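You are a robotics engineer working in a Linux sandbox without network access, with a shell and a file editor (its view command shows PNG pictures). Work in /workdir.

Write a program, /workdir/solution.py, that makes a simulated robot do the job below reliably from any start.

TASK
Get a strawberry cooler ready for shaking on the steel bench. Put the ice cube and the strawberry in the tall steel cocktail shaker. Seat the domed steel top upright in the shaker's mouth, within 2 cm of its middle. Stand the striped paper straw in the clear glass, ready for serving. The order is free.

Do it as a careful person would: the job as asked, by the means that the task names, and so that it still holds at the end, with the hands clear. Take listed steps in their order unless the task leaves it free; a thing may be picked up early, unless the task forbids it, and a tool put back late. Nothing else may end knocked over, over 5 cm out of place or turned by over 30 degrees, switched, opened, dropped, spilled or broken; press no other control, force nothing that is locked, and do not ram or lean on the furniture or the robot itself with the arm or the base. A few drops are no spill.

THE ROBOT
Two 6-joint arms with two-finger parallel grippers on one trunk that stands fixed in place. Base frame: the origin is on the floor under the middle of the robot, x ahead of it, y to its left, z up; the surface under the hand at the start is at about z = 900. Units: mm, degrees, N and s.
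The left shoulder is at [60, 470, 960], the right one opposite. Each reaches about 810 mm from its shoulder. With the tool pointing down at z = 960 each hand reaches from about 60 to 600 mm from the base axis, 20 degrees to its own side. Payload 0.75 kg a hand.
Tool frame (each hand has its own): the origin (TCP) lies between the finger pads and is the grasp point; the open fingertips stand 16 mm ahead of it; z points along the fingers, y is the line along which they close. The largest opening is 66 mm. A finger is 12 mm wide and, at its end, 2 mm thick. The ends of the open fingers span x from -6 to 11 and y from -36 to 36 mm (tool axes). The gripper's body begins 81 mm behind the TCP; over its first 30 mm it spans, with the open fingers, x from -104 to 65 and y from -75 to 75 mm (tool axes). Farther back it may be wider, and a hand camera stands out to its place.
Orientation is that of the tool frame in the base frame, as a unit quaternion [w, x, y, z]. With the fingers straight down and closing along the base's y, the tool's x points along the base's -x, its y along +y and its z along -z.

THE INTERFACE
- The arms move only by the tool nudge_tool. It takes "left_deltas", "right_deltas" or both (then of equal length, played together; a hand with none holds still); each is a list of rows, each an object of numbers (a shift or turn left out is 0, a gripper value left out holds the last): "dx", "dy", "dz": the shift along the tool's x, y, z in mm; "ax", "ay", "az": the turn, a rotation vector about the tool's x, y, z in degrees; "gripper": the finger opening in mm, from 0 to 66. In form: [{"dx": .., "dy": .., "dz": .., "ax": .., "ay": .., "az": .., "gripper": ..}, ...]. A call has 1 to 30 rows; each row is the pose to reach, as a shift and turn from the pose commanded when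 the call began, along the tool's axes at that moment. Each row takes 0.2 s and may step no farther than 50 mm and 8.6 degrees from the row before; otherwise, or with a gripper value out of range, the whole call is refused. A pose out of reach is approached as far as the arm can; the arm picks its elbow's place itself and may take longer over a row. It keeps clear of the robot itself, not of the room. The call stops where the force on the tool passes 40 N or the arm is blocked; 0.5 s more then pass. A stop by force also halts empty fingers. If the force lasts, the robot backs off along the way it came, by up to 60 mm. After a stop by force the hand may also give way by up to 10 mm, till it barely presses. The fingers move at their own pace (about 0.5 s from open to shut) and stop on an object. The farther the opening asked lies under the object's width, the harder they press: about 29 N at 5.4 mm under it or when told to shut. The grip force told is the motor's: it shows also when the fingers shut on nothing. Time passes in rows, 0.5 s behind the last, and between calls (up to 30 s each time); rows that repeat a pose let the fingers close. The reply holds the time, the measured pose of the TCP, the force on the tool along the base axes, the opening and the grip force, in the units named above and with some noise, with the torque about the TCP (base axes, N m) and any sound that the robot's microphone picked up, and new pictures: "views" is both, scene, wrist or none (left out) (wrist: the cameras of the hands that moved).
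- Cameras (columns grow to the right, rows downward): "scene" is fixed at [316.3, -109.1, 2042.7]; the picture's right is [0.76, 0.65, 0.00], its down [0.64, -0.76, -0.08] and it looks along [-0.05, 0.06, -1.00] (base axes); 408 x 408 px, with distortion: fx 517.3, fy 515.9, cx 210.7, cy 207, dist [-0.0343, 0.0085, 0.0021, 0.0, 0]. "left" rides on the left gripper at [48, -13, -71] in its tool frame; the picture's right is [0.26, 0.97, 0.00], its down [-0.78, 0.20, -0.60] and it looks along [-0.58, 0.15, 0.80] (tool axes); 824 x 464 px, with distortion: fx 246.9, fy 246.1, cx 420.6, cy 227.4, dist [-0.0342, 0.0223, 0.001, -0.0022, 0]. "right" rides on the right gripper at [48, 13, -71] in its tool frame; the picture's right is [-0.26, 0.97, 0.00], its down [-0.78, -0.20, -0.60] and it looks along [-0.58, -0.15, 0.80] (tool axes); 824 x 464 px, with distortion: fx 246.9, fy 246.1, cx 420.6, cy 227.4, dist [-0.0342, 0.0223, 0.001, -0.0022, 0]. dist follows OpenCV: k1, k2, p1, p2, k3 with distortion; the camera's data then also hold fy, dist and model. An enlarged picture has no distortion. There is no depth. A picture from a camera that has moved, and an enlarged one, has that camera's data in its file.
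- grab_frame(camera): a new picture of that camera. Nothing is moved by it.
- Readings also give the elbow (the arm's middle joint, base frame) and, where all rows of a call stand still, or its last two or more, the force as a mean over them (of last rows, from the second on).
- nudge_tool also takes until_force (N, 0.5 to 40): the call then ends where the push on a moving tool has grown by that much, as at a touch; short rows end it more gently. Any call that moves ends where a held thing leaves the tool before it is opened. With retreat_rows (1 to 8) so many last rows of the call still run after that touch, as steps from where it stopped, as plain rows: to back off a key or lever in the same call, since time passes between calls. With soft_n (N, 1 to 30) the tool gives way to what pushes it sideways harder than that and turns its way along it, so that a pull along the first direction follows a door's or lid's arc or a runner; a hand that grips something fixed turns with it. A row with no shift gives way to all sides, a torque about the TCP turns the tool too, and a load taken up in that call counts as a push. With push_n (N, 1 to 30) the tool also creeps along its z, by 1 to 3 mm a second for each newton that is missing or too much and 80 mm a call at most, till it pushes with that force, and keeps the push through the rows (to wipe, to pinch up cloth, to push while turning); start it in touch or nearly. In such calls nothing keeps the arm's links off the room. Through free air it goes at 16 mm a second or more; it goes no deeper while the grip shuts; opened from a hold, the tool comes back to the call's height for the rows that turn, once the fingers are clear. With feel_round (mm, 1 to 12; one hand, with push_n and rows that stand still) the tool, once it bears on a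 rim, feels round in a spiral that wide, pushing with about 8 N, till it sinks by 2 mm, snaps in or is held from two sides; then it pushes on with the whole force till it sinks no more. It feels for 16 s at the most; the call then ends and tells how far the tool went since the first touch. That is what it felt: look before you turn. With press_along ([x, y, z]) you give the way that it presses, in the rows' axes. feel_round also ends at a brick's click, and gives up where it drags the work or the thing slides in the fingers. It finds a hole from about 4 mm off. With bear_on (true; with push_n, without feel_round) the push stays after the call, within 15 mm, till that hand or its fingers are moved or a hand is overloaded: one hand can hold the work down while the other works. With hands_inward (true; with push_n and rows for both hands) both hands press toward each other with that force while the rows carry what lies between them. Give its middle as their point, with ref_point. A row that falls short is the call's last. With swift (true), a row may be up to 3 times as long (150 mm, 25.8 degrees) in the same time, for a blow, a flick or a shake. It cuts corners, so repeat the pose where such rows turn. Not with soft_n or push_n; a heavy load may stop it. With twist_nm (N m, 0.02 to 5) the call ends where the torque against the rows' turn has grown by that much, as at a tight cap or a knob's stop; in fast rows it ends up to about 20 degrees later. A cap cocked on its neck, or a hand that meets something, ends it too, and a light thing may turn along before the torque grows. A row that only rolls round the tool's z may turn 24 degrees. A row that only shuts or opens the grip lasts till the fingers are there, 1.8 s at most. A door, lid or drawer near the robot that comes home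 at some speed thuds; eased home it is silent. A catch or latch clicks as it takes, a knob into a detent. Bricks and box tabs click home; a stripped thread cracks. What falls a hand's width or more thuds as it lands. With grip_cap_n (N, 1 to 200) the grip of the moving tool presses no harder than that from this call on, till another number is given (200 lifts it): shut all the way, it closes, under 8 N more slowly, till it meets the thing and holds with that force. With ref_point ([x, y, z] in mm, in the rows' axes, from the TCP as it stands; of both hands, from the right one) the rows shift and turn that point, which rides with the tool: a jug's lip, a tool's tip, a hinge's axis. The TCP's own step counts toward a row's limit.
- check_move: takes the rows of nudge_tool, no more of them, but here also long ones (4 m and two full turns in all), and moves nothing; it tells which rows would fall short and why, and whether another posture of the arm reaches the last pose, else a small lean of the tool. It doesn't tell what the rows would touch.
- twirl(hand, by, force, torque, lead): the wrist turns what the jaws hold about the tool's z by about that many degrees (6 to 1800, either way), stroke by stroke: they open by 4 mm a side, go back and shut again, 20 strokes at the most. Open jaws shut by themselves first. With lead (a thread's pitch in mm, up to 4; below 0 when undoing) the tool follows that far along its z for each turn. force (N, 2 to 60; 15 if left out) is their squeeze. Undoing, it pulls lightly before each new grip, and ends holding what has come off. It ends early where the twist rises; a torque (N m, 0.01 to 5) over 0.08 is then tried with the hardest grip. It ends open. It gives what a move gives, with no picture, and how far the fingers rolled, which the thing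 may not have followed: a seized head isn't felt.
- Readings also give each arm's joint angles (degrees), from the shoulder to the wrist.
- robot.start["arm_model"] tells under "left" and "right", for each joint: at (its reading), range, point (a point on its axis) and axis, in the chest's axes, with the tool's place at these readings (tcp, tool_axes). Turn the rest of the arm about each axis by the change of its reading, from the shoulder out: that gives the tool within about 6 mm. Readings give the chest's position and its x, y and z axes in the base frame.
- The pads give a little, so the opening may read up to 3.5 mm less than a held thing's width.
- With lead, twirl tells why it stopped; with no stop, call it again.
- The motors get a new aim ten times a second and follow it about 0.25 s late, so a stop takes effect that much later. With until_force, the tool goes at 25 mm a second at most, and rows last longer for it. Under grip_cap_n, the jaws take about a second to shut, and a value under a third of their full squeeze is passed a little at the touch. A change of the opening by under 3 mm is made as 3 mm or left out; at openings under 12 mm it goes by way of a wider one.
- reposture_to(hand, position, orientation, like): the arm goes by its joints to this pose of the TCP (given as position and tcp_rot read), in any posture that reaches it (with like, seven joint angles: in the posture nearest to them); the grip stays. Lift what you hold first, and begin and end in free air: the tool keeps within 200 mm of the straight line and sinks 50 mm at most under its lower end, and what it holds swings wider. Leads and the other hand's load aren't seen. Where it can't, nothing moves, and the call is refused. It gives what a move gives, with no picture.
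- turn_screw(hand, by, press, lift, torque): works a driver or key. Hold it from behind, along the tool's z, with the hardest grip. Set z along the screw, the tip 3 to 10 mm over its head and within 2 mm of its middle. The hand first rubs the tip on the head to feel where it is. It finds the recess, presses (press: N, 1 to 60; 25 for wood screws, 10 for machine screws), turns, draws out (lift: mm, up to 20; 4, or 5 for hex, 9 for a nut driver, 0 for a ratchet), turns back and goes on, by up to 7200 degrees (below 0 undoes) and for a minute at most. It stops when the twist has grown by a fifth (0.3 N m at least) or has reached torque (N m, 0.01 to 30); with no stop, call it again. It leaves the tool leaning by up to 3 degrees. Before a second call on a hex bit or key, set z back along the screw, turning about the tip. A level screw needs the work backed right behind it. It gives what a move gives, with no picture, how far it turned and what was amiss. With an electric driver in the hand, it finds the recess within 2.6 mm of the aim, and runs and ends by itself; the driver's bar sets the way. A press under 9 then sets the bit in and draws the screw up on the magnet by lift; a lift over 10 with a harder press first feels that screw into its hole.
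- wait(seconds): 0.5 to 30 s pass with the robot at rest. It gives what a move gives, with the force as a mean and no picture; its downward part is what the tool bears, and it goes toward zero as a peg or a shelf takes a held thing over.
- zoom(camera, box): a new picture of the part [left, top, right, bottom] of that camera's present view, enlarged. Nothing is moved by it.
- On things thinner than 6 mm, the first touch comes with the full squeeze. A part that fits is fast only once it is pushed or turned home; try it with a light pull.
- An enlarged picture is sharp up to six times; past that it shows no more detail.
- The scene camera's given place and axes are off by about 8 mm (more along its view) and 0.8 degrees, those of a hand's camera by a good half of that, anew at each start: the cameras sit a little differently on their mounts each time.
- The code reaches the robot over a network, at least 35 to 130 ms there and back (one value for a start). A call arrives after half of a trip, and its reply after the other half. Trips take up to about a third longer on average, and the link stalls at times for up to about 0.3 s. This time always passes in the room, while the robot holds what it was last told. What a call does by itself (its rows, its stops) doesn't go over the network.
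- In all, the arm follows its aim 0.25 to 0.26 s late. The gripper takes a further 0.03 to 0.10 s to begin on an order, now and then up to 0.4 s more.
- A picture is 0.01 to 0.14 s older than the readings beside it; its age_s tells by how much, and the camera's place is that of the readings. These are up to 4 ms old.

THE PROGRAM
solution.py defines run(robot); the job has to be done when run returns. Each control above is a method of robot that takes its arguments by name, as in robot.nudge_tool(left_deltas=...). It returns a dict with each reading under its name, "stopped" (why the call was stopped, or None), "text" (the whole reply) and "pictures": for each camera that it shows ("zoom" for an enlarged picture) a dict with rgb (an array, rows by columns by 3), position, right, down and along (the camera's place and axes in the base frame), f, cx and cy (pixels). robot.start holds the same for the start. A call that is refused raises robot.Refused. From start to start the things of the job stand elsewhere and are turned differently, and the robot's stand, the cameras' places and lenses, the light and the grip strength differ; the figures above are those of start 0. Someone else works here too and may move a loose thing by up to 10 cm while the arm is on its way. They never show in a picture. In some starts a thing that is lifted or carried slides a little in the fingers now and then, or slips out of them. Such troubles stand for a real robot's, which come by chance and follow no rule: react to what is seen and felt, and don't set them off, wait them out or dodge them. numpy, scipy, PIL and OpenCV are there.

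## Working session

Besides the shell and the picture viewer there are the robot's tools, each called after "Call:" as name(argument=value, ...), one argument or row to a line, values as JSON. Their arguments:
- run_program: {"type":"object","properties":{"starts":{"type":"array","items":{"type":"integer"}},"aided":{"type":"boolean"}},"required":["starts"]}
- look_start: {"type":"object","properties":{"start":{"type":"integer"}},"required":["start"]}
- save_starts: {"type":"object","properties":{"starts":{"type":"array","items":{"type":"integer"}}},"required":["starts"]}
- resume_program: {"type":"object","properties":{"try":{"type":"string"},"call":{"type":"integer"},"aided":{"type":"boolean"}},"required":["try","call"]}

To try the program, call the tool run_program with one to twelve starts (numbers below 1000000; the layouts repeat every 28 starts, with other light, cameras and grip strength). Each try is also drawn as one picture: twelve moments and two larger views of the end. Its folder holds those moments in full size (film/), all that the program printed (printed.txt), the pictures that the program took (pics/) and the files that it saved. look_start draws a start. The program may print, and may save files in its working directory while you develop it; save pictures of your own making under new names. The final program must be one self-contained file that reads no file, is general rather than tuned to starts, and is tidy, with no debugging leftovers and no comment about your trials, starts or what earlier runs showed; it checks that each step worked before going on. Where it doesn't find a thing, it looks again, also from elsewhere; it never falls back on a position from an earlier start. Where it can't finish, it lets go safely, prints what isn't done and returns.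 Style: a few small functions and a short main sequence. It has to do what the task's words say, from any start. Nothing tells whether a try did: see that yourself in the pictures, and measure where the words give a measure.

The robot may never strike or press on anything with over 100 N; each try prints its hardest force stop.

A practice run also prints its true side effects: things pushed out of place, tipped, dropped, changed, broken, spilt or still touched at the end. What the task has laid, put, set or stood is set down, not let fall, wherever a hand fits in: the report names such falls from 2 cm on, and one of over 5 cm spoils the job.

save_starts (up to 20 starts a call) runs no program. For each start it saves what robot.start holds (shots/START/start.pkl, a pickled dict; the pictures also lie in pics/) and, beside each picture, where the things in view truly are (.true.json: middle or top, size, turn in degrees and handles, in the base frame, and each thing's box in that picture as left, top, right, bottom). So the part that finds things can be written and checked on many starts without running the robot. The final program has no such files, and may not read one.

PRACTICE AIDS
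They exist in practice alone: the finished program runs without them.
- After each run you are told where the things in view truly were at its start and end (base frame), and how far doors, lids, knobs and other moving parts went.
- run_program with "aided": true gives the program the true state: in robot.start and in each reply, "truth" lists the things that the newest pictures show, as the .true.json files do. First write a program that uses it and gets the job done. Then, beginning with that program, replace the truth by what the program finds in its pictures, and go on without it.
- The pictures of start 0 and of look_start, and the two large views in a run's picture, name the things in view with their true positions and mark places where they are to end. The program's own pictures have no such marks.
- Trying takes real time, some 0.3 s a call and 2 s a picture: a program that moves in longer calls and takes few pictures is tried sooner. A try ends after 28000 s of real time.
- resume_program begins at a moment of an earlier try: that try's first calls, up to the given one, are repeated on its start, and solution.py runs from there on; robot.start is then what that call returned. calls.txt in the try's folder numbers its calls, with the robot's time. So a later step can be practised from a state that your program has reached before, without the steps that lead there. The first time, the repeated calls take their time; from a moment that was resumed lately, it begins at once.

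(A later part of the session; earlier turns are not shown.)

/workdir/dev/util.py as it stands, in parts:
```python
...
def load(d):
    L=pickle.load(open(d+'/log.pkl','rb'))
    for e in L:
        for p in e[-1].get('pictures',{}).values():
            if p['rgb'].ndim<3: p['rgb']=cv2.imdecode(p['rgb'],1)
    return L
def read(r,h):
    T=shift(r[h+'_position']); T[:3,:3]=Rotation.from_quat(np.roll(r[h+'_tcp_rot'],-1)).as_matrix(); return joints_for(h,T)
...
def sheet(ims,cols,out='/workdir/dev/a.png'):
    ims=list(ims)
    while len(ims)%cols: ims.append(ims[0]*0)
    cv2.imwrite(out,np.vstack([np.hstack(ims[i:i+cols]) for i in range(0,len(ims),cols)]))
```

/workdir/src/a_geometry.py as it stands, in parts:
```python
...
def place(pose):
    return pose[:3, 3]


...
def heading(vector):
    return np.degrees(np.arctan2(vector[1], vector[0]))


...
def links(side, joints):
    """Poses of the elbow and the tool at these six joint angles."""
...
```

```bash
cd /workdir && cat src/b_vision.py && cat dev/build.py dev/util.py dev/t1.py
```

```text
# ---------------------------------------------------------------- outlines

def round_lines(name, eye):
    """The silhouette and the sharp circles of a round thing, as rows of points."""
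    z, r = np.transpose(PROFILES[name])
    dz, dr = np.diff(z), np.diff(r)
    graze = np.arccos(np.clip((r[1:] * dz + dr * (eye[2] - z[1:])) / (norm(eye[:2]) * dz + 1e-9), -1, 1))
    knots = np.column_stack([z.repeat(2)[1:-1], r.repeat(2)[1:-1], graze.repeat(2)])
    pieces = [(a, b) for a, b in zip(knots, knots[1:]) if np.sin((a[2] + b[2]) / 2) > 1e-6]
    pieces = np.array(pieces + [((*circle, 0), (*circle, np.pi)) for circle in CIRCLES[name]])
    pieces = np.concatenate([pieces, pieces * [1, 1, -1]])
    z, r, angle = np.linspace(pieces[:, 0], pieces[:, 1], 25).T
    angle += np.radians(heading(eye))
    return np.stack([r * np.cos(angle), r * np.sin(angle), z], -1)


def cube_lines(eye):
    """The silhouette of the ice cube, whose edges are rounded."""
    core, lines = ICE_HALF - ICE_ROUNDING, []
    for axis, first, second in product(range(3), (-1, 1), (-1, 1)):
        along, a, b = np.roll(np.eye(3), axis, 0) * [[1], [first], [second]]
        view = eye - (core + ICE_ROUNDING / 2) * (a + b)
        if (view @ a) * (view @ b) < 0:
            middle = core * (a + b) + ICE_ROUNDING * unit(a * abs(view @ b) + b * abs(view @ a))
            lines.append(np.linspace(middle - core * along, middle + core * along, 25))
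    return np.array(lines)


def outline(shot, name, seen, count=72):
    """Evenly spread visible edge points of a thing at a pose in the camera's frame, with their normals."""
    eye = place(inv(seen))
    if name == 'fingers':
        edges = FINGER_EDGES + [0, shot.opening / 2, 0]
        edges = np.concatenate([edges, edges * [1, -1, 1]])
        lines = np.linspace(edges[:, 0], edges[:, 1], 25, axis=1)
    else:
        lines = cube_lines(eye) if name == 'ice' else round_lines(name, eye)
    points, steps = lines[:, :-1].reshape(-1, 3), np.diff(lines, axis=1).reshape(-1, 3)
    points = points + steps / 2
    rays = unit(eye - points)
    lengths = norm(np.cross(steps, rays), axis=1)
    if name in PROFILES:
        probes = points + np.geomspace(1.5, 100, 9)[:, None, None] * rays
        radii = np.interp(probes[..., 2], *np.transpose(PROFILES[name]))
        lengths *= (norm(probes[..., :2], axis=-1) > radii - 0.3).all(0)
    chosen = np.searchsorted(lengths.cumsum(), (np.arange(count) + 0.5) / count * lengths.sum())
    points, steps = points[chosen], steps[chosen]
    along = unit(shot.project(seen, points + steps / 2) - shot.project(seen, points))
    return points, along[:, ::-1] * [1, -1]


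# ---------------------------------------------------------------- pictures

class Shot:
    """A picture without its distortion, its edges and colours, and the camera that took it."""

    def __init__(self, picture, source, joints=None, opening=None):
        self.source, self.joints, self.opening = source, joints, opening
        self.mount = shift(picture['position'])
        self.mount[:3, :3] = Rotation.from_matrix(np.transpose([picture[k] for k in ('right', 'down', 'along')])).as_matrix()
        self.lens = np.array([[picture['f'], 0, picture['cx']],
                              [0, picture.get('fy', picture['f']), picture['cy']], [0, 0, 1]])
        rgb = np.dstack([picture['rgb'], np.ones(picture['rgb'].shape[:2])]).astype(np.float32)
        rgb = cv2.undistort(rgb, self.lens, np.array(picture.get('dist', np.zeros(5)), float))
        self.clear = cv2.erode(np.float32(rgb[..., 3] > 0.99), np.ones((7, 7)))
        if source in SIDES:
            self.mount = inv(links(source, joints)[1]) @ self.mount
        colour = cv2.GaussianBlur(np.log(rgb[..., :3] + 25), (0, 0), 0.9)
        self.light = colour.mean(2)
        self.red = np.clip((colour @ np.float32([1, -1.6, 0.6]) - 0.3) / 0.4, 0, 1)
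        gx, gy = cv2.Sobel(colour, -1, 1, 0) / 8, cv2.Sobel(colour, -1, 0, 1) / 8
        self.edges = np.dstack([(gx * gx - gy * gy).mean(2), (2 * gx * gy).mean(2), (gx * gx + gy * gy).mean(2)])
        self.grain = max(6 * np.percentile(self.edges[..., 2][self.clear > 0], 25), 0.006 ** 2)
        self.blurred = {}

    def camera(self, errors):
        """The camera's pose, given its mounting error and the offsets of its arm's joints."""
        error = errors[self.source]
        carrier = links(self.source, self.joints + error[6:])[1] if self.source in SIDES else np.eye(4)
        return carrier @ self.mount @ step_to_pose(error[:6])

    def project(self, seen, points):
        """Pixels of points for one pose, or for many poses, in the camera's frame."""
        rays = np.tensordot(np.float32(self.lens @ seen[..., :3, :]) if seen.ndim > 2 else self.lens @ seen[:3],
                            np.float32(np.c_[points, np.ones(len(points))].T), 1)
        return np.moveaxis(rays[..., :2, :] / np.maximum(rays[..., 2:, :], 1), -2, -1)

    def hide(self, seen, points):
        """Marks what lies behind a convex body as not seen."""
        hull = cv2.convexHull(np.int32(self.project(seen, points).clip(-5000, 5000)))
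        cv2.fillConvexPoly(self.clear, hull, 0)
        cv2.polylines(self.clear, [hull], True, 0, 7)

    def edge_field(self, blur):
        """Edge directions as doubled angles, with strong and faint edges counting nearly alike."""
        if blur not in self.blurred:
            field = self.edges[..., :2] / (self.edges[..., 2:] + 2 * self.grain)
            self.blurred[blur] = cv2.GaussianBlur(field, (0, 0), blur) * np.hypot(1, blur / 2).item()
        return self.blurred[blur]


def sample(image, pixels, how=cv2.INTER_LINEAR):
    return cv2.remap(image, np.float32(pixels[..., 0]), np.float32(pixels[..., 1]), how)


def doubled(normals):
    return np.c_[normals[:, 0] ** 2 - normals[:, 1] ** 2, 2 * normals.prod(1)]


def likeness(shot, name, seen):
    """How much the picture looks like the thing at each of many neighbouring poses."""
    middle = seen[len(seen) // 2]
    if middle[2, 3] < 30:
        return np.zeros(len(seen))
    if name == 'straw':
        pixels = shot.project(seen, np.outer(np.arange(-96, 97, 12), UP))
        stripes = np.diff(sample(shot.light, pixels)) * np.tile(np.float32([-2.5, 2.5]), 8)
        return (stripes.clip(-1, 1) * sample(shot.clear, pixels)[:, 1:]).mean(1)
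    points, normals = outline(shot, name, middle, 48)
    pixels = shot.project(seen, points)
    if name == 'strawberry':
        centre = pixels.mean(1, keepdims=True)
        votes = sample(shot.red, centre + 0.7 * (pixels - centre)) - sample(shot.red, centre + 1.3 * (pixels - centre))
    else:
        blur = int(np.clip(1.3 * shot.lens[0, 0] / middle[2, 3], 1, 5))
        votes = np.einsum('nkc,kc->nk', sample(shot.edge_field(blur), pixels), np.float32(doubled(normals)))
    return (votes * sample(shot.clear, pixels)).mean(1)


class Match:
    """The edges of a picture that lie within some millimetres of a thing's outline."""

    def __init__(self, shot, name, seen, reach):
        points, normals = outline(shot, name, seen)
        pixels = shot.project(seen, points)
        self.scale = np.clip(shot.lens[0, 0] / max(apply(seen, points)[:, 2].mean(), 1), 1, 6)
        reach = max(reach * self.scale, 1)
        offsets = np.arange(-np.ceil(reach) - 1, np.ceil(reach) + 2)
        edges = sample(shot.edges, pixels[:, None] + offsets[:, None] * normals[:, None], cv2.INTER_CUBIC)
        power = np.einsum('kmc,kc->km', edges[..., :2], doubled(normals)).clip(1e-9)
        before, here, after = power[:, :-2], power[:, 1:-1], power[:, 2:]
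        peaks = offsets[1:-1] + (after - before) / (4 * here - 2 * before - 2 * after + 1e-12)
        good = (here >= np.maximum(before, after)) & (here > shot.grain) & (here > 0.7 * edges[:, 1:-1, 2])
        merit = good * (np.abs(peaks) <= reach) * here ** 0.2 / (1 + (peaks / reach) ** 2)
        visible = sample(shot.clear, pixels[None])[0] > 0.9
        found = visible & merit.any(1)
        self.shot, self.points, self.normals = shot, points[found], normals[found]
        self.pixels = (pixels + np.take_along_axis(peaks, merit.argmax(1)[:, None], 1) * normals)[found]
        self.visible, self.found = visible.mean(), found.mean()

    def misfit(self, seen):
        gaps = ((self.shot.project(seen, self.points) - self.pixels) * self.normals).sum(1)
        return gaps / self.scale ** 0.5


def support(matches):
    """The share of the visible outline that lies on edges."""
    return sum(m.found for m in matches) / max(sum(m.visible for m in matches), 0.5)


def solve(matches, poses, spread, start):
    """The parameters whose poses fit the matches best, with outliers counting little."""
    def misfit(x):
        gaps = np.concatenate([m.misfit(seen) for m, seen in zip(matches, poses(x))])
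        return np.r_[gaps / (1 + gaps ** 2) ** 0.35, x / spread]
    return least_squares(misfit, start, x_scale=spread, method='lm', ftol=1e-3, xtol=1e-3).x


def refine(sights, poses, spread, reaches=(4, 2.5, 1.5, 1), start=None):
    """Fits parameters to edges; poses(parameters) gives a pose for each (shot, name) in sights."""
    x = np.zeros(len(spread)) if start is None else start
    for reach in reaches:
        x = solve([Match(*sight, seen, reach) for sight, seen in zip(sights, poses(x))], poses, np.array(spread), x)
    return x, [Match(*sight, seen, 0.7) for sight, seen in zip(sights, poses(x))]
import glob,sys
src=''.join(open(f).read() for f in sorted(glob.glob('/workdir/src/*.py')))
open('/workdir/dev/core.py','w').write(src)
if len(sys.argv)>1: open('/workdir/solution.py','w').write(src+''.join(open('/workdir/dev/'+f).read() for f in sys.argv[1:] if f!='final'))
import sys,pickle,json,time,os,glob; sys.path.insert(0,'/workdir/dev')
os.system('python3 /workdir/dev/build.py')
import core
from core import *
np.set_printoptions(suppress=True,linewidth=200,precision=1)
NAMES={'ice cube':'ice','cocktail shaker':'shaker','hulled strawberry':'strawberry','shaker top':'top','paper straw':'straw','water glass':'glass'}
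HALF={'ice':12,'shaker':71,'strawberry':16,'top':46.4,'glass':49}
def truth(lst):
    T={}
    for t in lst:
        n=NAMES.get(t['name'])
        if n=='straw': T[n]=shift(t['centre'])@turn(UP*(t['yaw']+90))@turn([0,90,0])
        elif n and 'centre' in t: T[n]=shift(t['centre']-UP*HALF[n])@turn(UP*t['yaw'])
        elif n: T.setdefault(n,shift(np.r_[t['top'][:2],900]))
    return T
def load(d):
    L=pickle.load(open(d+'/log.pkl','rb'))
    for e in L:
        for p in e[-1].get('pictures',{}).values():
            if p['rgb'].ndim<3: p['rgb']=cv2.imdecode(p['rgb'],1)
    return L
def read(r,h):
    T=shift(r[h+'_position']); T[:3,:3]=Rotation.from_quat(np.roll(r[h+'_tcp_rot'],-1)).as_matrix(); return joints_for(h,T)
def mkshot(r,src,pic=None):
    pic=pic or r['pictures'][src]
    s=Shot(pic,src,read(r,src),r[src+'_grip_width']) if src in SIDES else Shot(pic,src)
    s.rgb=cv2.undistort(pic['rgb'],s.lens,np.array(pic.get('dist',np.zeros(5)),float)); return s
def crop(shot,name,seen,size=240,reach=.7,label='',pad=1.35):
    P,n=outline(shot,name,seen); uv=shot.project(seen,P); c=(uv.min(0)+uv.max(0))/2; k=size/max(np.ptp(uv,axis=0).max()*pad,10)
    A=np.array([[k,0,size/2-k*c[0]],[0,k,size/2-k*c[1]]]); im=cv2.warpAffine(np.ascontiguousarray(shot.rgb[...,::-1]),A,(size,size),flags=cv2.INTER_CUBIC)
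    m=Match(shot,name,seen,reach); ok={tuple(p) for p in m.points}
    for p,u in zip(P,uv): cv2.circle(im,tuple(((u*k+A[:,2])*16).clip(-1e6,1e6).astype(int).tolist()),14,(0,255,0) if tuple(p) in ok else (255,0,255),-1,cv2.LINE_AA,4)
    cv2.putText(im,label+' %.2f/%.2f'%(m.found,m.visible),(2,12),0,.4,(0,255,255)); return im
def sheet(ims,cols,out='/workdir/dev/a.png'):
    ims=list(ims)
    while len(ims)%cols: ims.append(ims[0]*0)
    cv2.imwrite(out,np.vstack([np.hstack(ims[i:i+cols]) for i in range(0,len(ims),cols)]))
from util import *
CAL=pickle.load(open('dev/cal.pkl','rb')); ims=[]
def olderr(s,h,shot):
    x=CAL[s,h]; R=shot.mount[:3,:3]; return np.r_[R.T@x[9:],R.T@x[6:9],x[:6]]
if __name__=='__main__':
  for s,h,k in((0,'right',3),(2,'right',7),(4,'left',6),(9,'right',9)):
    L=load(f'runs/005_start{s}'); T=truth(L[0][1]['truth']); r=[r for t,r in L if t=='view' and h in r['pictures']][k]
    t=time.time(); sh=mkshot(r,h); cam=sh.camera({h:olderr(s,h,sh)}); print(time.time()-t,sh.grain**.5)
    for n in T: ims.append(crop(sh,n,inv(cam)@T[n],label=n))
    t=time.time(); [Match(sh,'top',inv(cam)@T['top'],2) for i in range(10)]; print((time.time()-t)/10)
  sheet(ims,6)
```

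```bash
cd /workdir && cat dev/lib0.py dev/lib1.py
```

```text
import numpy as np, cv2, pickle
from scipy.spatial.transform import Rotation as Rot
LOG=[]
def rec(tag,r):
    LOG.append((tag,r)); return r
def dump():
    for t,r in LOG:
        for p in r.get('pictures',{}).values():
            if p['rgb'].ndim==3: p['rgb']=cv2.imencode('.jpg',p['rgb'],[cv2.IMWRITE_JPEG_QUALITY,99,cv2.IMWRITE_JPEG_SAMPLING_FACTOR,cv2.IMWRITE_JPEG_SAMPLING_FACTOR_444])[1]
    pickle.dump(LOG,open('log.pkl','wb'))
def load(d):
    L=pickle.load(open(d+'/log.pkl','rb'))
    for e in L:
        for p in e[-1].get('pictures',{}).values():
            if p['rgb'].ndim<3: p['rgb']=cv2.imdecode(p['rgb'],1)
    return L
def pose(r,h):
    q=r[h+'_tcp_rot']
    return np.array(r[h+'_position'],float),Rot.from_quat([q[1],q[2],q[3],q[0]]).as_matrix()
def project(c,P):
    P=np.atleast_2d(P)-c['position']
    z=P@c['along']; x=P@c['right']/z; y=P@c['down']/z
    k1,k2,p1,p2,_=c.get('dist',np.zeros(5))
    r2=x*x+y*y; g=1+k1*r2+k2*r2*r2
    xd=x*g+2*p1*x*y+p2*(r2+2*x*x); yd=y*g+p1*(r2+2*y*y)+2*p2*x*y
    return np.c_[c['f']*xd+c['cx'],c.get('fy',c['f'])*yd+c['cy']]
def tool(az,lean,roll=0):
    down=np.array([[-1.,0,0],[0,1,0],[0,0,-1]])
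    return Rot.from_euler('z',az,degrees=True).as_matrix()@Rot.from_euler('y',-lean,degrees=True).as_matrix()@down@Rot.from_euler('z',roll,degrees=True).as_matrix()
class Arm:
    def __init__(s,robot,h):
        s.robot=robot; s.h=h; s.r=robot.start; s.p,s.R=pose(s.r,h)
    def go(s,p,R=None,grip=None,step=30,tag='',hold=1,**kw):
        p=np.array(p,float); R=s.R if R is None else R
        d=s.R.T@(p-s.p); w=Rot.from_matrix(s.R.T@R).as_rotvec(degrees=True)
        n=int(max(1,np.ceil(np.linalg.norm(d)/step),np.ceil(np.linalg.norm(w)/7)))
        rows=[]
        for i in list(range(1,n+1))+[n]*hold:
            row=dict(zip(['dx','dy','dz','ax','ay','az'],map(float,np.r_[d,w]*i/n)))
            if grip is not None: row['gripper']=grip
            rows.append(row)
        s.r=rec(tag,s.robot.nudge_tool(**{s.h+'_deltas':rows},**kw))
        s.p,s.R=p,R
        s.r['cmd']=(p,R)
        mp,mR=pose(s.r,s.h)
        print(tag,'cmd',p.round(1),'err',(mp-p).round(1),Rot.from_matrix(mR@R.T).as_rotvec(degrees=True).round(2),'F',s.r[s.h+'_ft_force'],'w',s.r[s.h+'_grip_width'],s.r[s.h+'_finger_force'],s.r['stopped'],s.r[s.h+'_joint angles'])
        return s.r
def things(r):
    t=r['truth']
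    return t
SIDE={'left':1,'right':-1}
def rz(a):
    c,s=np.cos(a),np.sin(a); return np.array([[c,-s,0],[s,c,0],[0,0,1]])
def ry(a):
    c,s=np.cos(a),np.sin(a); return np.array([[c,0,s],[0,1,0],[-s,0,c]])
def fk(h,q):
    q=np.radians(q); m=-SIDE[h]
    if len(q)==7: q=np.delete(q,2)
    sh=np.array([60,470*SIDE[h],960.])
    A=rz(m*q[0])@ry(q[1]); el=sh+A@[60,0,300]
    B=A@ry(q[2]); wr=el+B@[0,0,300]
    R=B@rz(m*q[3])@ry(q[4])@rz(m*q[5])
    return wr+R@[0,0,199.8],R,el,wr
def ik(h,p,R,flip=False):
    m=-SIDE[h]; w=np.array(p)-R@[0,0,199.8]-[60,470*SIDE[h],960.]
    a=np.arctan2(w[1],w[0]); r=np.hypot(w[0],w[1]); d=np.hypot(r,w[2]); L=np.hypot(60,300)
    if d>L+300: return None
    up=np.arctan2(r,w[2])-np.arccos((L*L+d*d-9e4)/(2*L*d))
    fo=np.arctan2(r-L*np.sin(up),w[2]-L*np.cos(up))
    q2=up-np.arctan2(60,300)
    M=(rz(a)@ry(fo)).T@R
    e=np.array([np.arctan2(M[1,2],M[0,2]),np.arccos(M[2,2]),np.arctan2(M[2,1],-M[2,0])])
    if flip: e=np.array([(e[0])%(2*np.pi)-np.pi,-e[1],(e[2])%(2*np.pi)-np.pi])
    return np.degrees([m*a,q2,0,fo-q2,m*e[0],e[1],m*e[2]])
def quat(R):
    q=Rot.from_matrix(R).as_quat(); return [float(q[3]),float(q[0]),float(q[1]),float(q[2])]
def repost(a,p,R,flip=False,tag='re'):
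    q=ik(a.h,p,R,flip)
    a.r=rec(tag,a.robot.reposture_to(hand=a.h,position=[float(v) for v in p],orientation=quat(R),like=[float(v) for v in q]))
    a.p,a.R=np.array(p,float),R
    mp,mR=pose(a.r,a.h)
    print(tag,'q',q.round(1),'got',a.r[a.h+'_joint angles'],(mp-p).round(1),a.r['stopped'],a.r['time'])
def zoom_at(robot,cam,c,P,half,tag,aspect=1):
    u,v=project(c,P)[0]; H,W=c['rgb'].shape[:2]
    u=np.clip(u,half*aspect,W-half*aspect); v=np.clip(v,half,H-half)
    return rec(tag,robot.zoom(camera=cam,box=[int(u-half*aspect),int(v-half),int(u+half*aspect),int(v+half)]))
def ik6(h,p,R):
    q=ik(h,p,R); return None if q is None else np.delete(q,2)
class Arm2:
    def __init__(s,robot,h,off):
        s.robot,s.h,s.off=robot,h,off; s.take(robot.start); s.aim=s.read.copy(); s.mid=np.zeros(6)
    def take(s,r):
        s.r=r; s.read=ik6(s.h,*pose(r,s.h))
    def true(s): return fk(s.h,s.read+s.off)[:2]
    def play(s,q):
        wr=fk(s.h,q)[3]; r=np.hypot(wr[0]-60,wr[1]-470*SIDE[s.h]); w=max(.6,3.56*r/500-.88)
        return np.array([.35,w,.85,.3,.45,.4])/2,np.array([0,-w/2,0,0,0,0])
    def follow(s,path,grip=None,tag='',hold=1,**kw):
        p0,R0=fk(s.h,s.aim)[:2]; at=s.read.copy(); aim=s.aim.copy(); rows=[]; way=np.zeros(6); start=s.read.copy()
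        for q in path:
            q=q-s.off; mv=np.abs(q-at)>.05; way[mv]=np.sign(q-at)[mv]; at[mv]=q[mv]; half,bias=s.play(q)
            aim[mv]=(q+s.mid+bias+way*half)[mv]
            p,R=fk(s.h,aim)[:2]
            rows.append(dict(zip(['dx','dy','dz','ax','ay','az'],map(float,np.r_[R0.T@(p-p0),Rot.from_matrix(R0.T@R).as_rotvec(degrees=True)]))))
        rows+=[rows[-1]]*hold
        if grip is not None: rows=[dict(r,gripper=grip) for r in rows]
        s.take(rec(tag,s.robot.nudge_tool(**{s.h+'_deltas':rows},**kw)))
        s.aim=aim
        if s.r['stopped']: VERB and print('STOP',s.r['stopped']); s.aim=s.read+s.mid+bias; return
        went=(way!=0)&(np.abs(s.read-start)>.15)
        s.mid[went]=(aim-s.read-bias-way*half)[went]
    def line(s,p,R=None,step=25,fix=0,tag='',**kw):
        p=np.array(p,float); p0,R0=s.true(); R=R0 if R is None else R; w=Rot.from_matrix(R@R0.T).as_rotvec()
        n=int(max(1,np.ceil(np.linalg.norm(p-p0)/step),np.ceil(np.degrees(np.linalg.norm(w))/5)))
        path=[ik6(s.h,p0+(p-p0)*t,Rot.from_rotvec(w*t).as_matrix()@R0) for t in np.arange(1,n+1)/n]
        for i in range(0,n,25): s.follow(path[i:i+25],tag=tag,**(kw if i+25>=n else {}))
        e=[s.true()[0]-p]
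        for _ in range(fix):
            if np.linalg.norm(e[-1])<.7 or s.r['stopped']: break
            s.follow(path[-1:],tag=tag+'fix'); e.append(s.true()[0]-p)
        VERB and print(tag,p.round(),*[x.round(1) for x in e],'w',s.r[s.h+'_grip_width'],s.r[s.h+'_finger_force'],s.r[s.h+'_ft_force'])
    def grip(s,g,n=4,tag='grip',**kw):
        s.take(rec(tag,s.robot.nudge_tool(**{s.h+'_deltas':[dict(gripper=g)]*n},**kw)))
        VERB and print(tag,g,'w',s.r[s.h+'_grip_width'],s.r[s.h+'_finger_force'],s.r['stopped'],[l for l in s.r['text'].split('\n') if not l.startswith(('left','right','chest','time'))])
OFF={'right':np.array([0.2, -0.38, 0.66, 0.09, -1.14, 0.28]),'left':np.array([0.85, 0.58, -0.6, -2.48, -0.01, 0.23])}
```

View /workdir/start0/pics/000_scene.png

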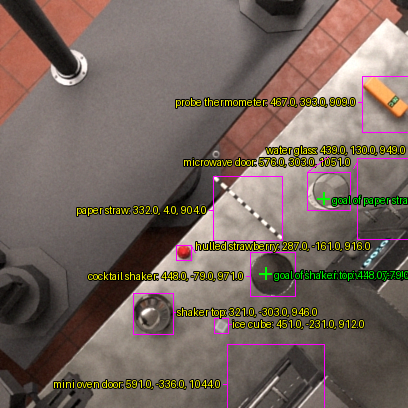

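```bash
cd /workdir && cat dev/e3.py | head -60; cat dev/fing.py | head -80; python3 -c "
import sys; sys.path.insert(0,'dev')
from util import *
L=load('runs/005_start2')
print([ (t,list(r['pictures'])) for t,r in L])
print(L[0][1]['truth'])
ims=[cv2.resize(list(r['pictures'].values())[0]['rgb'][...,::-1],(412,232),interpolation=cv2.INTER_AREA) for t,r in L if t=='view']
sheet(ims,4)
for t,r in L:
    if t=='view':
        h=list(r['pictures'])[0]; T=links(h,read(r,h))[1]; print(h,place(T),heading(T[:,2]),np.degrees(np.arccos(-T[2,2])),read(r,h))
"
```

```text
def run(robot):
    s=rec('start',robot.start)
    T={t['name']:t for t in s['truth'] if 'centre' in t}
    c=s['pictures']['scene']
    sx,sy,_=T['paper straw']['centre']
    if 'water glass' not in T: T['water glass']={'centre':[sx+90,sy+135,949]}
    for n in ['ice cube','cocktail shaker','hulled strawberry','shaker top','paper straw','water glass']:
        zoom_at(robot,'scene',c,T[n]['centre'],(130 if n=='paper straw' else 85)*c['f']/1100,'zoom '+n)
    rng=np.random.default_rng(int(sx*7+sy+1000))
    for h in ['right','left']:
        a=Arm(robot,h); sg=SIDE[h]; p0,R0=a.p,a.R
        a.go([300,sg*300,1190],tool(-sg*20,10),tag='x')
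        k=0
        while k<11:
            p=np.array([sx+rng.uniform(-70,50),sy+(rng.uniform(-200,0) if h=='right' else rng.uniform(-20,120)),rng.uniform(1090,1190)])
            R=tool(-sg*rng.uniform(-25,70),rng.uniform(-12,22),rng.uniform(-15,15))
            q=ik(h,p,R)
            if q is None or q[3]<30 or not 30<q[5]<120: continue
            k+=1
            a.go(p,R,tag='view',views='wrist',hold=2)
        a.go([300,sg*300,1190],tool(-sg*20,10),tag='x')
        a.go([300,sg*470,1190],tool(0,0),tag='x')
    dump()
import sys; sys.path.insert(0,'dev')
from fitpose import *
CAL=pickle.load(open('dev/cal.pkl','rb'))
C={}
for (s,h),x in CAL.items():
    L=pickle.load(open(f'runs/005_start{s}/log.pkl','rb')); V=[r for t,r in L if t=='view' and h in r['pictures']]
    cams=[]
    for r in V:
        c=r['pictures'][h]; p,R=pose(r,h); cams.append(np.r_[R.T@(c['position']-p),R.T@c['right'],R.T@c['down'],R.T@c['along']])
    m=np.mean(cams,0); c=dict(V[0]['pictures'][h]); c.update(position=m[:3],right=m[3:6],down=m[6:9],along=m[9:])
    c['rgb']=np.mean([r['pictures'][h]['rgb'] for r in V],0).astype(np.uint8)
    F={b:np.mean([field(r['pictures'][h]['rgb'],b) for r in V[:5]],0) for b in(3,1.5,.7)}
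    C[s,h]=(c,F,x)
def lines(a,w=33):
    # a: outer edge (x0,y0,x1,y1), inner edge (x0,y0,x1,y1), inner +x edge
    P=[];T=[]
    for sg in(-1,1):
        for A,B,n in(([a[0],a[1],16],[a[2],a[3],-25],20),([a[4],a[5],16],[a[6],a[7],-45],30),([a[0],a[8],16],[a[4],a[5],16],5)):
            A=np.array([A[0],sg*(w+A[1]),A[2]]);B=np.array([B[0],sg*(w+B[1]),B[2]])
            t=(np.arange(n)+.5)/n; P.append(A+t[:,None]*(B-A)); T.append(np.tile((B-A)/np.linalg.norm(B-A),(n,1)))
    return np.vstack(P),np.vstack(T)
def nm(f,x,step):
    return minimize(f,x,method='Nelder-Mead',options=dict(initial_simplex=np.vstack([x,x+np.diag(np.ones(len(x))*step)]),xatol=.02,fatol=.005,maxfev=1500))
a=np.array([11,2,18,17.5,-1,0,-26,6.5,0.]); M={}
for k,(c,F,x) in C.items():
    P,T=lines(a); Gd=[np.array([0,0,0,i,j,l])+np.r_[0,0,0,x[9:]] for i in np.arange(-6,7,2) for j in np.arange(-6,7,2) for l in np.arange(-6,7,2)]
    M[k]=max(Gd,key=lambda g:score(moved(c,g),F[3],P,T).sum())
for b in(3,1.5,1.5,.7,.7,.7):
    P,T=lines(a)
    for k,(c,F,x) in C.items():
        r=nm(lambda y:-score(moved(c,y),F[b],P,T).sum()+((y[:3]/.5)**2).sum()*.5,M[k],np.r_[.2,.2,.2,1,1,1]*b*.5); M[k]=r.x
        if b==.7: C[k][0]['sc']=-r.fun
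    def f(y):
        P,T=lines(np.r_[11,y]); return -sum(score(moved(c,M[k]),F[b],P,T).sum() for k,(c,F,x) in C.items())+(((y-np.array([2,18,17.5,-1,0,-26,6.5,0.]))/2)**2).sum()
    r=nm(f,a[1:],b*.5); a=np.r_[11,r.x]; print(b,a.round(2),round(r.fun))
ims=[]
for k,(c,F,x) in C.items():
    print(k,round(c['sc']),M[k][:3].round(1),M[k][3:].round(1),'regr',x[9:].round(1),'diff',(M[k][3:]-x[9:]).round(1))
    im=cv2.resize((255*(c['rgb'][...,::-1]/255)**.6).astype(np.uint8),None,fx=2,fy=2)
    for u in project(moved(c,M[k]),lines(a)[0]): cv2.circle(im,tuple((((u+.5)*2-.5)*16).astype(int).tolist()),16,(0,255,0),-1,cv2.LINE_AA,4)
    ims.append(im[250:800,440:1240])
cv2.imwrite('dev/a.png',np.vstack([np.hstack(ims[0:2]),np.hstack(ims[2:4])]))
[('start', ['scene', 'right', 'left']), ('zoom ice cube', ['zoom']), ('zoom cocktail shaker', ['zoom']), ('zoom hulled strawberry', ['zoom']), ('zoom shaker top', ['zoom']), ('zoom paper straw', ['zoom']), ('zoom water glass', ['zoom']), ('x', []), ('view', ['right']), ('view', ['right']), ('view', ['right']), ('view', ['right']), ('view', ['right']), ('view', ['right']), ('view', ['right']), ('view', ['right']), ('view', ['right']), ('view', ['right']), ('view', ['right']), ('x', []), ('x', []), ('x', []), ('view', ['left']), ('view', ['left']), ('view', ['left']), ('view', ['left']), ('view', ['left']), ('view', ['left']), ('view', ['left']), ('view', ['left']), ('view', ['left']), ('view', ['left']), ('view', ['left']), ('x', []), ('x', [])]
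[{'name': 'ice cube', 'centre': [285.0, -88.0, 912.0], 'size': [24.0, 24.0, 24.0], 'yaw': 61.0, 'tilt': 0, 'foot_top_z': [900.0, 924.0]}, {'name': 'cocktail shaker', 'centre': [433.0, -48.0, 971.0], 'size': [84.0, 82.0, 142.0], 'yaw': -111.0, 'tilt': 0, 'foot_top_z': [900.0, 1042.0]}, {'name': 'hulled strawberry', 'centre': [294.0, 3.0, 916.0], 'size': [31.0, 31.0, 32.0], 'yaw': -148.0, 'tilt': 0, 'foot_top_z': [900.0, 932.0]}, {'name': 'shaker top', 'centre': [332.0, -215.0, 946.0], 'size': [86.0, 84.0, 93.0], 'yaw': -50.0, 'tilt': 0, 'foot_top_z': [900.0, 993.0], 'handles': [[332.0, -215.0, 977.0]]}, {'name': 'paper straw', 'centre': [300.0, 43.0, 904.0], 'size': [8.0, 8.0, 200.0], 'yaw': -87.0, 'tilt': 90, 'foot_top_z': [900.0, 908.0]}, {'name': 'water glass', 'top': [409.0, 125.0, 912.0], 'size': [42.0, 42.0], 'yaw': -78.0}, {'name': 'probe thermometer', 'centre': [392.0, 444.0, 909.0], 'size': [34.0, 220.0, 18.0], 'yaw': -87.0, 'tilt': 0, 'foot_top_z': [900.0, 918.0]}, {'name': 'microwave door', 'centre': [510.0, 366.0, 1051.0], 'handles': [[466.0, 203.0, 1051.0]], 'moves': 'turns', 'axis': [0.0, 0.0, -1.0], 'pivot': [485.0, 552.0, 1045.0], 'now': 0.0, 'shut_open': [0.0, 100.0]}, {'name': 'mini oven temperature dial', 'centre': [591.0, -488.0, 1093.0], 'handles': [[593.0, -488.0, 1093.0]], 'moves': 'turns', 'axis': [1.0, 0.06, 0.0], 'pivot': [602.0, -488.0, 1093.0], 'now': 0.0, 'shut_open': [0.0, 270.0]}, {'name': 'mini oven timer dial', 'centre': [591.0, -488.0, 994.0], 'handles': [[593.0, -488.0, 994.0]], 'moves': 'turns', 'axis': [1.0, 0.06, 0.0], 'pivot': [602.0, -488.0, 994.0], 'now': 0.0, 'shut_open': [0.0, 270.0]}, {'name': 'mini oven door', 'centre': [594.0, -268.0, 1044.0], 'handles': [[550.0, -266.0, 1138.0]], 'moves': 'turns', 'axis': [0.06, -1.0, 0.0], 'pivot':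 [596.0, -306.0, 922.0], 'now': -0.0, 'shut_open': [0.0, 88.0]}, {'name': 'microwave time dial', 'centre': [498.0, 120.0, 1057.0], 'handles': [[495.0, 120.0, 1057.0]], 'moves': 'turns', 'axis': [1.0, 0.06, 0.0], 'pivot': [509.0, 121.0, 1057.0], 'now': 0.0, 'shut_open': [0.0, 330.0]}, {'name': 'water glass', 'centre': [409.0, 125.0, 949.0], 'size': [76.0, 76.0, 98.0], 'yaw': -78.0, 'tilt': 0, 'foot_top_z': [900.0, 998.0]}, {'name': 'soup bowl', 'centre': [315.0, 840.0, 926.0], 'size': [190.0, 190.0, 53.0], 'yaw': -86.0, 'tilt': 0, 'foot_top_z': [900.0, 953.0]}]
right [ 244.1  -96.2 1181.9] 5.642361199376409 7.142892078390156 [ 66.8  16.9  43.   -7.  116.5  63.2]
right [ 258.2 -129.3 1129.6] 35.03184410328277 13.6975723970572 [63.  -0.3 78.1 -6.4 90.1 29.5]
right [ 341.3  -61.4 1106.9] 14.10227827516452 14.394120018567769 [ 59.5  23.2  49.7 -10.3  96.8  51.3]
right [ 268.  -140.3 1136.8] -175.51400348494653 3.6976614692279464 [ 56.3  10.2  62.1   3.1 110.   62.5]
right [ 258.1 -130.7 1122.2] -172.40291487647661 7.122252827366235 [ 57.   11.6  63.2   5.7 109.8  50.9]
right [ 276.5 -125.9 1152.6] 25.476250674239964 7.75711423345264 [ 60.    8.2  61.9  -4.5 103.5  33.3]
right [ 306.   -93.9 1177.7] 28.97327437715414 18.585539687378876 [61.1 12.2 52.8 -9.9 98.9 20.2]
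right [ 313.1  -59.4 1136.3] -5.892686782613514 17.070214624882038 [ 64.9  26.5  38.8 -17.  108.2  55. ]
right [ 271.8 -147.7 1172.4] 43.025940551769224 8.068202918864435 [ 57.7   4.1  63.2  -2.1 104.8  16.1]
right [ 291.5 -153.6 1182.4] -5.399661537846236 2.502597323473548 [ 54.9  12.5  49.3  -2.4 117.   32.7]
right [ 294.7   -4.1 1086.8] 49.64519564172563 14.97210943045292 [64.7 24.9 51.1 -3.9 89.6  0.7]
left [ 295.2  110.  1112.8] -12.348556029833048 13.916702413576068 [ 61.7   8.4  70.4 -10.5  92.1  41.5]
left [ 314.5  107.9 1117.1] 118.42134518138964 2.9996316387600013 [ 55.1  22.7  47.2  -0.4 113.1  18.7]
left [ 329.3  149.8 1122.7] -60.99977789802261 8.656942938529589 [49.1  7.2 69.3  1.8 95.  -3.1]
left [ 282.7   56.  1164.1] -31.98626974959767 19.845984765378038 [ 66.4  15.3  51.5 -11.1  96.6  18.2]
left [ 322.7  125.8 1135.1] 9.163398139294111 4.378532525343387 [ 54.5  17.   52.6  -4.1 108.5  59.4]
left [ 269.8  130.5 1136.7] 168.20612041065615 9.929229627198492 [ 54.9  16.2  53.8   7.6 117.   62.4]
left [ 319.9  114.5 1162.9] -56.931455216029015 16.167314882239502 [ 53.4   8.7  60.3   1.   94.8 -13.3]
left [ 234.9   78.6 1115.9] 109.1059988099453 4.58565412351816 [ 66.1  20.2  51.5  -0.4 112.9  -2.1]
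left [ 285.6   47.5 1170.1] -27.43130781640859 19.465487157983244 [ 67.   20.   42.9 -12.5 101.7  25.6]
left [ 317.2   73.8 1134.7] -40.977288065193775 7.5367479409157765 [ 57.9  23.   43.5  -2.3 106.3  27.6]
left [ 237.8  132.  1107.1] 111.74943944335354 4.036878093724838 [ 62.5   8.1  70.8  -0.4 105.1  -4.9]
```

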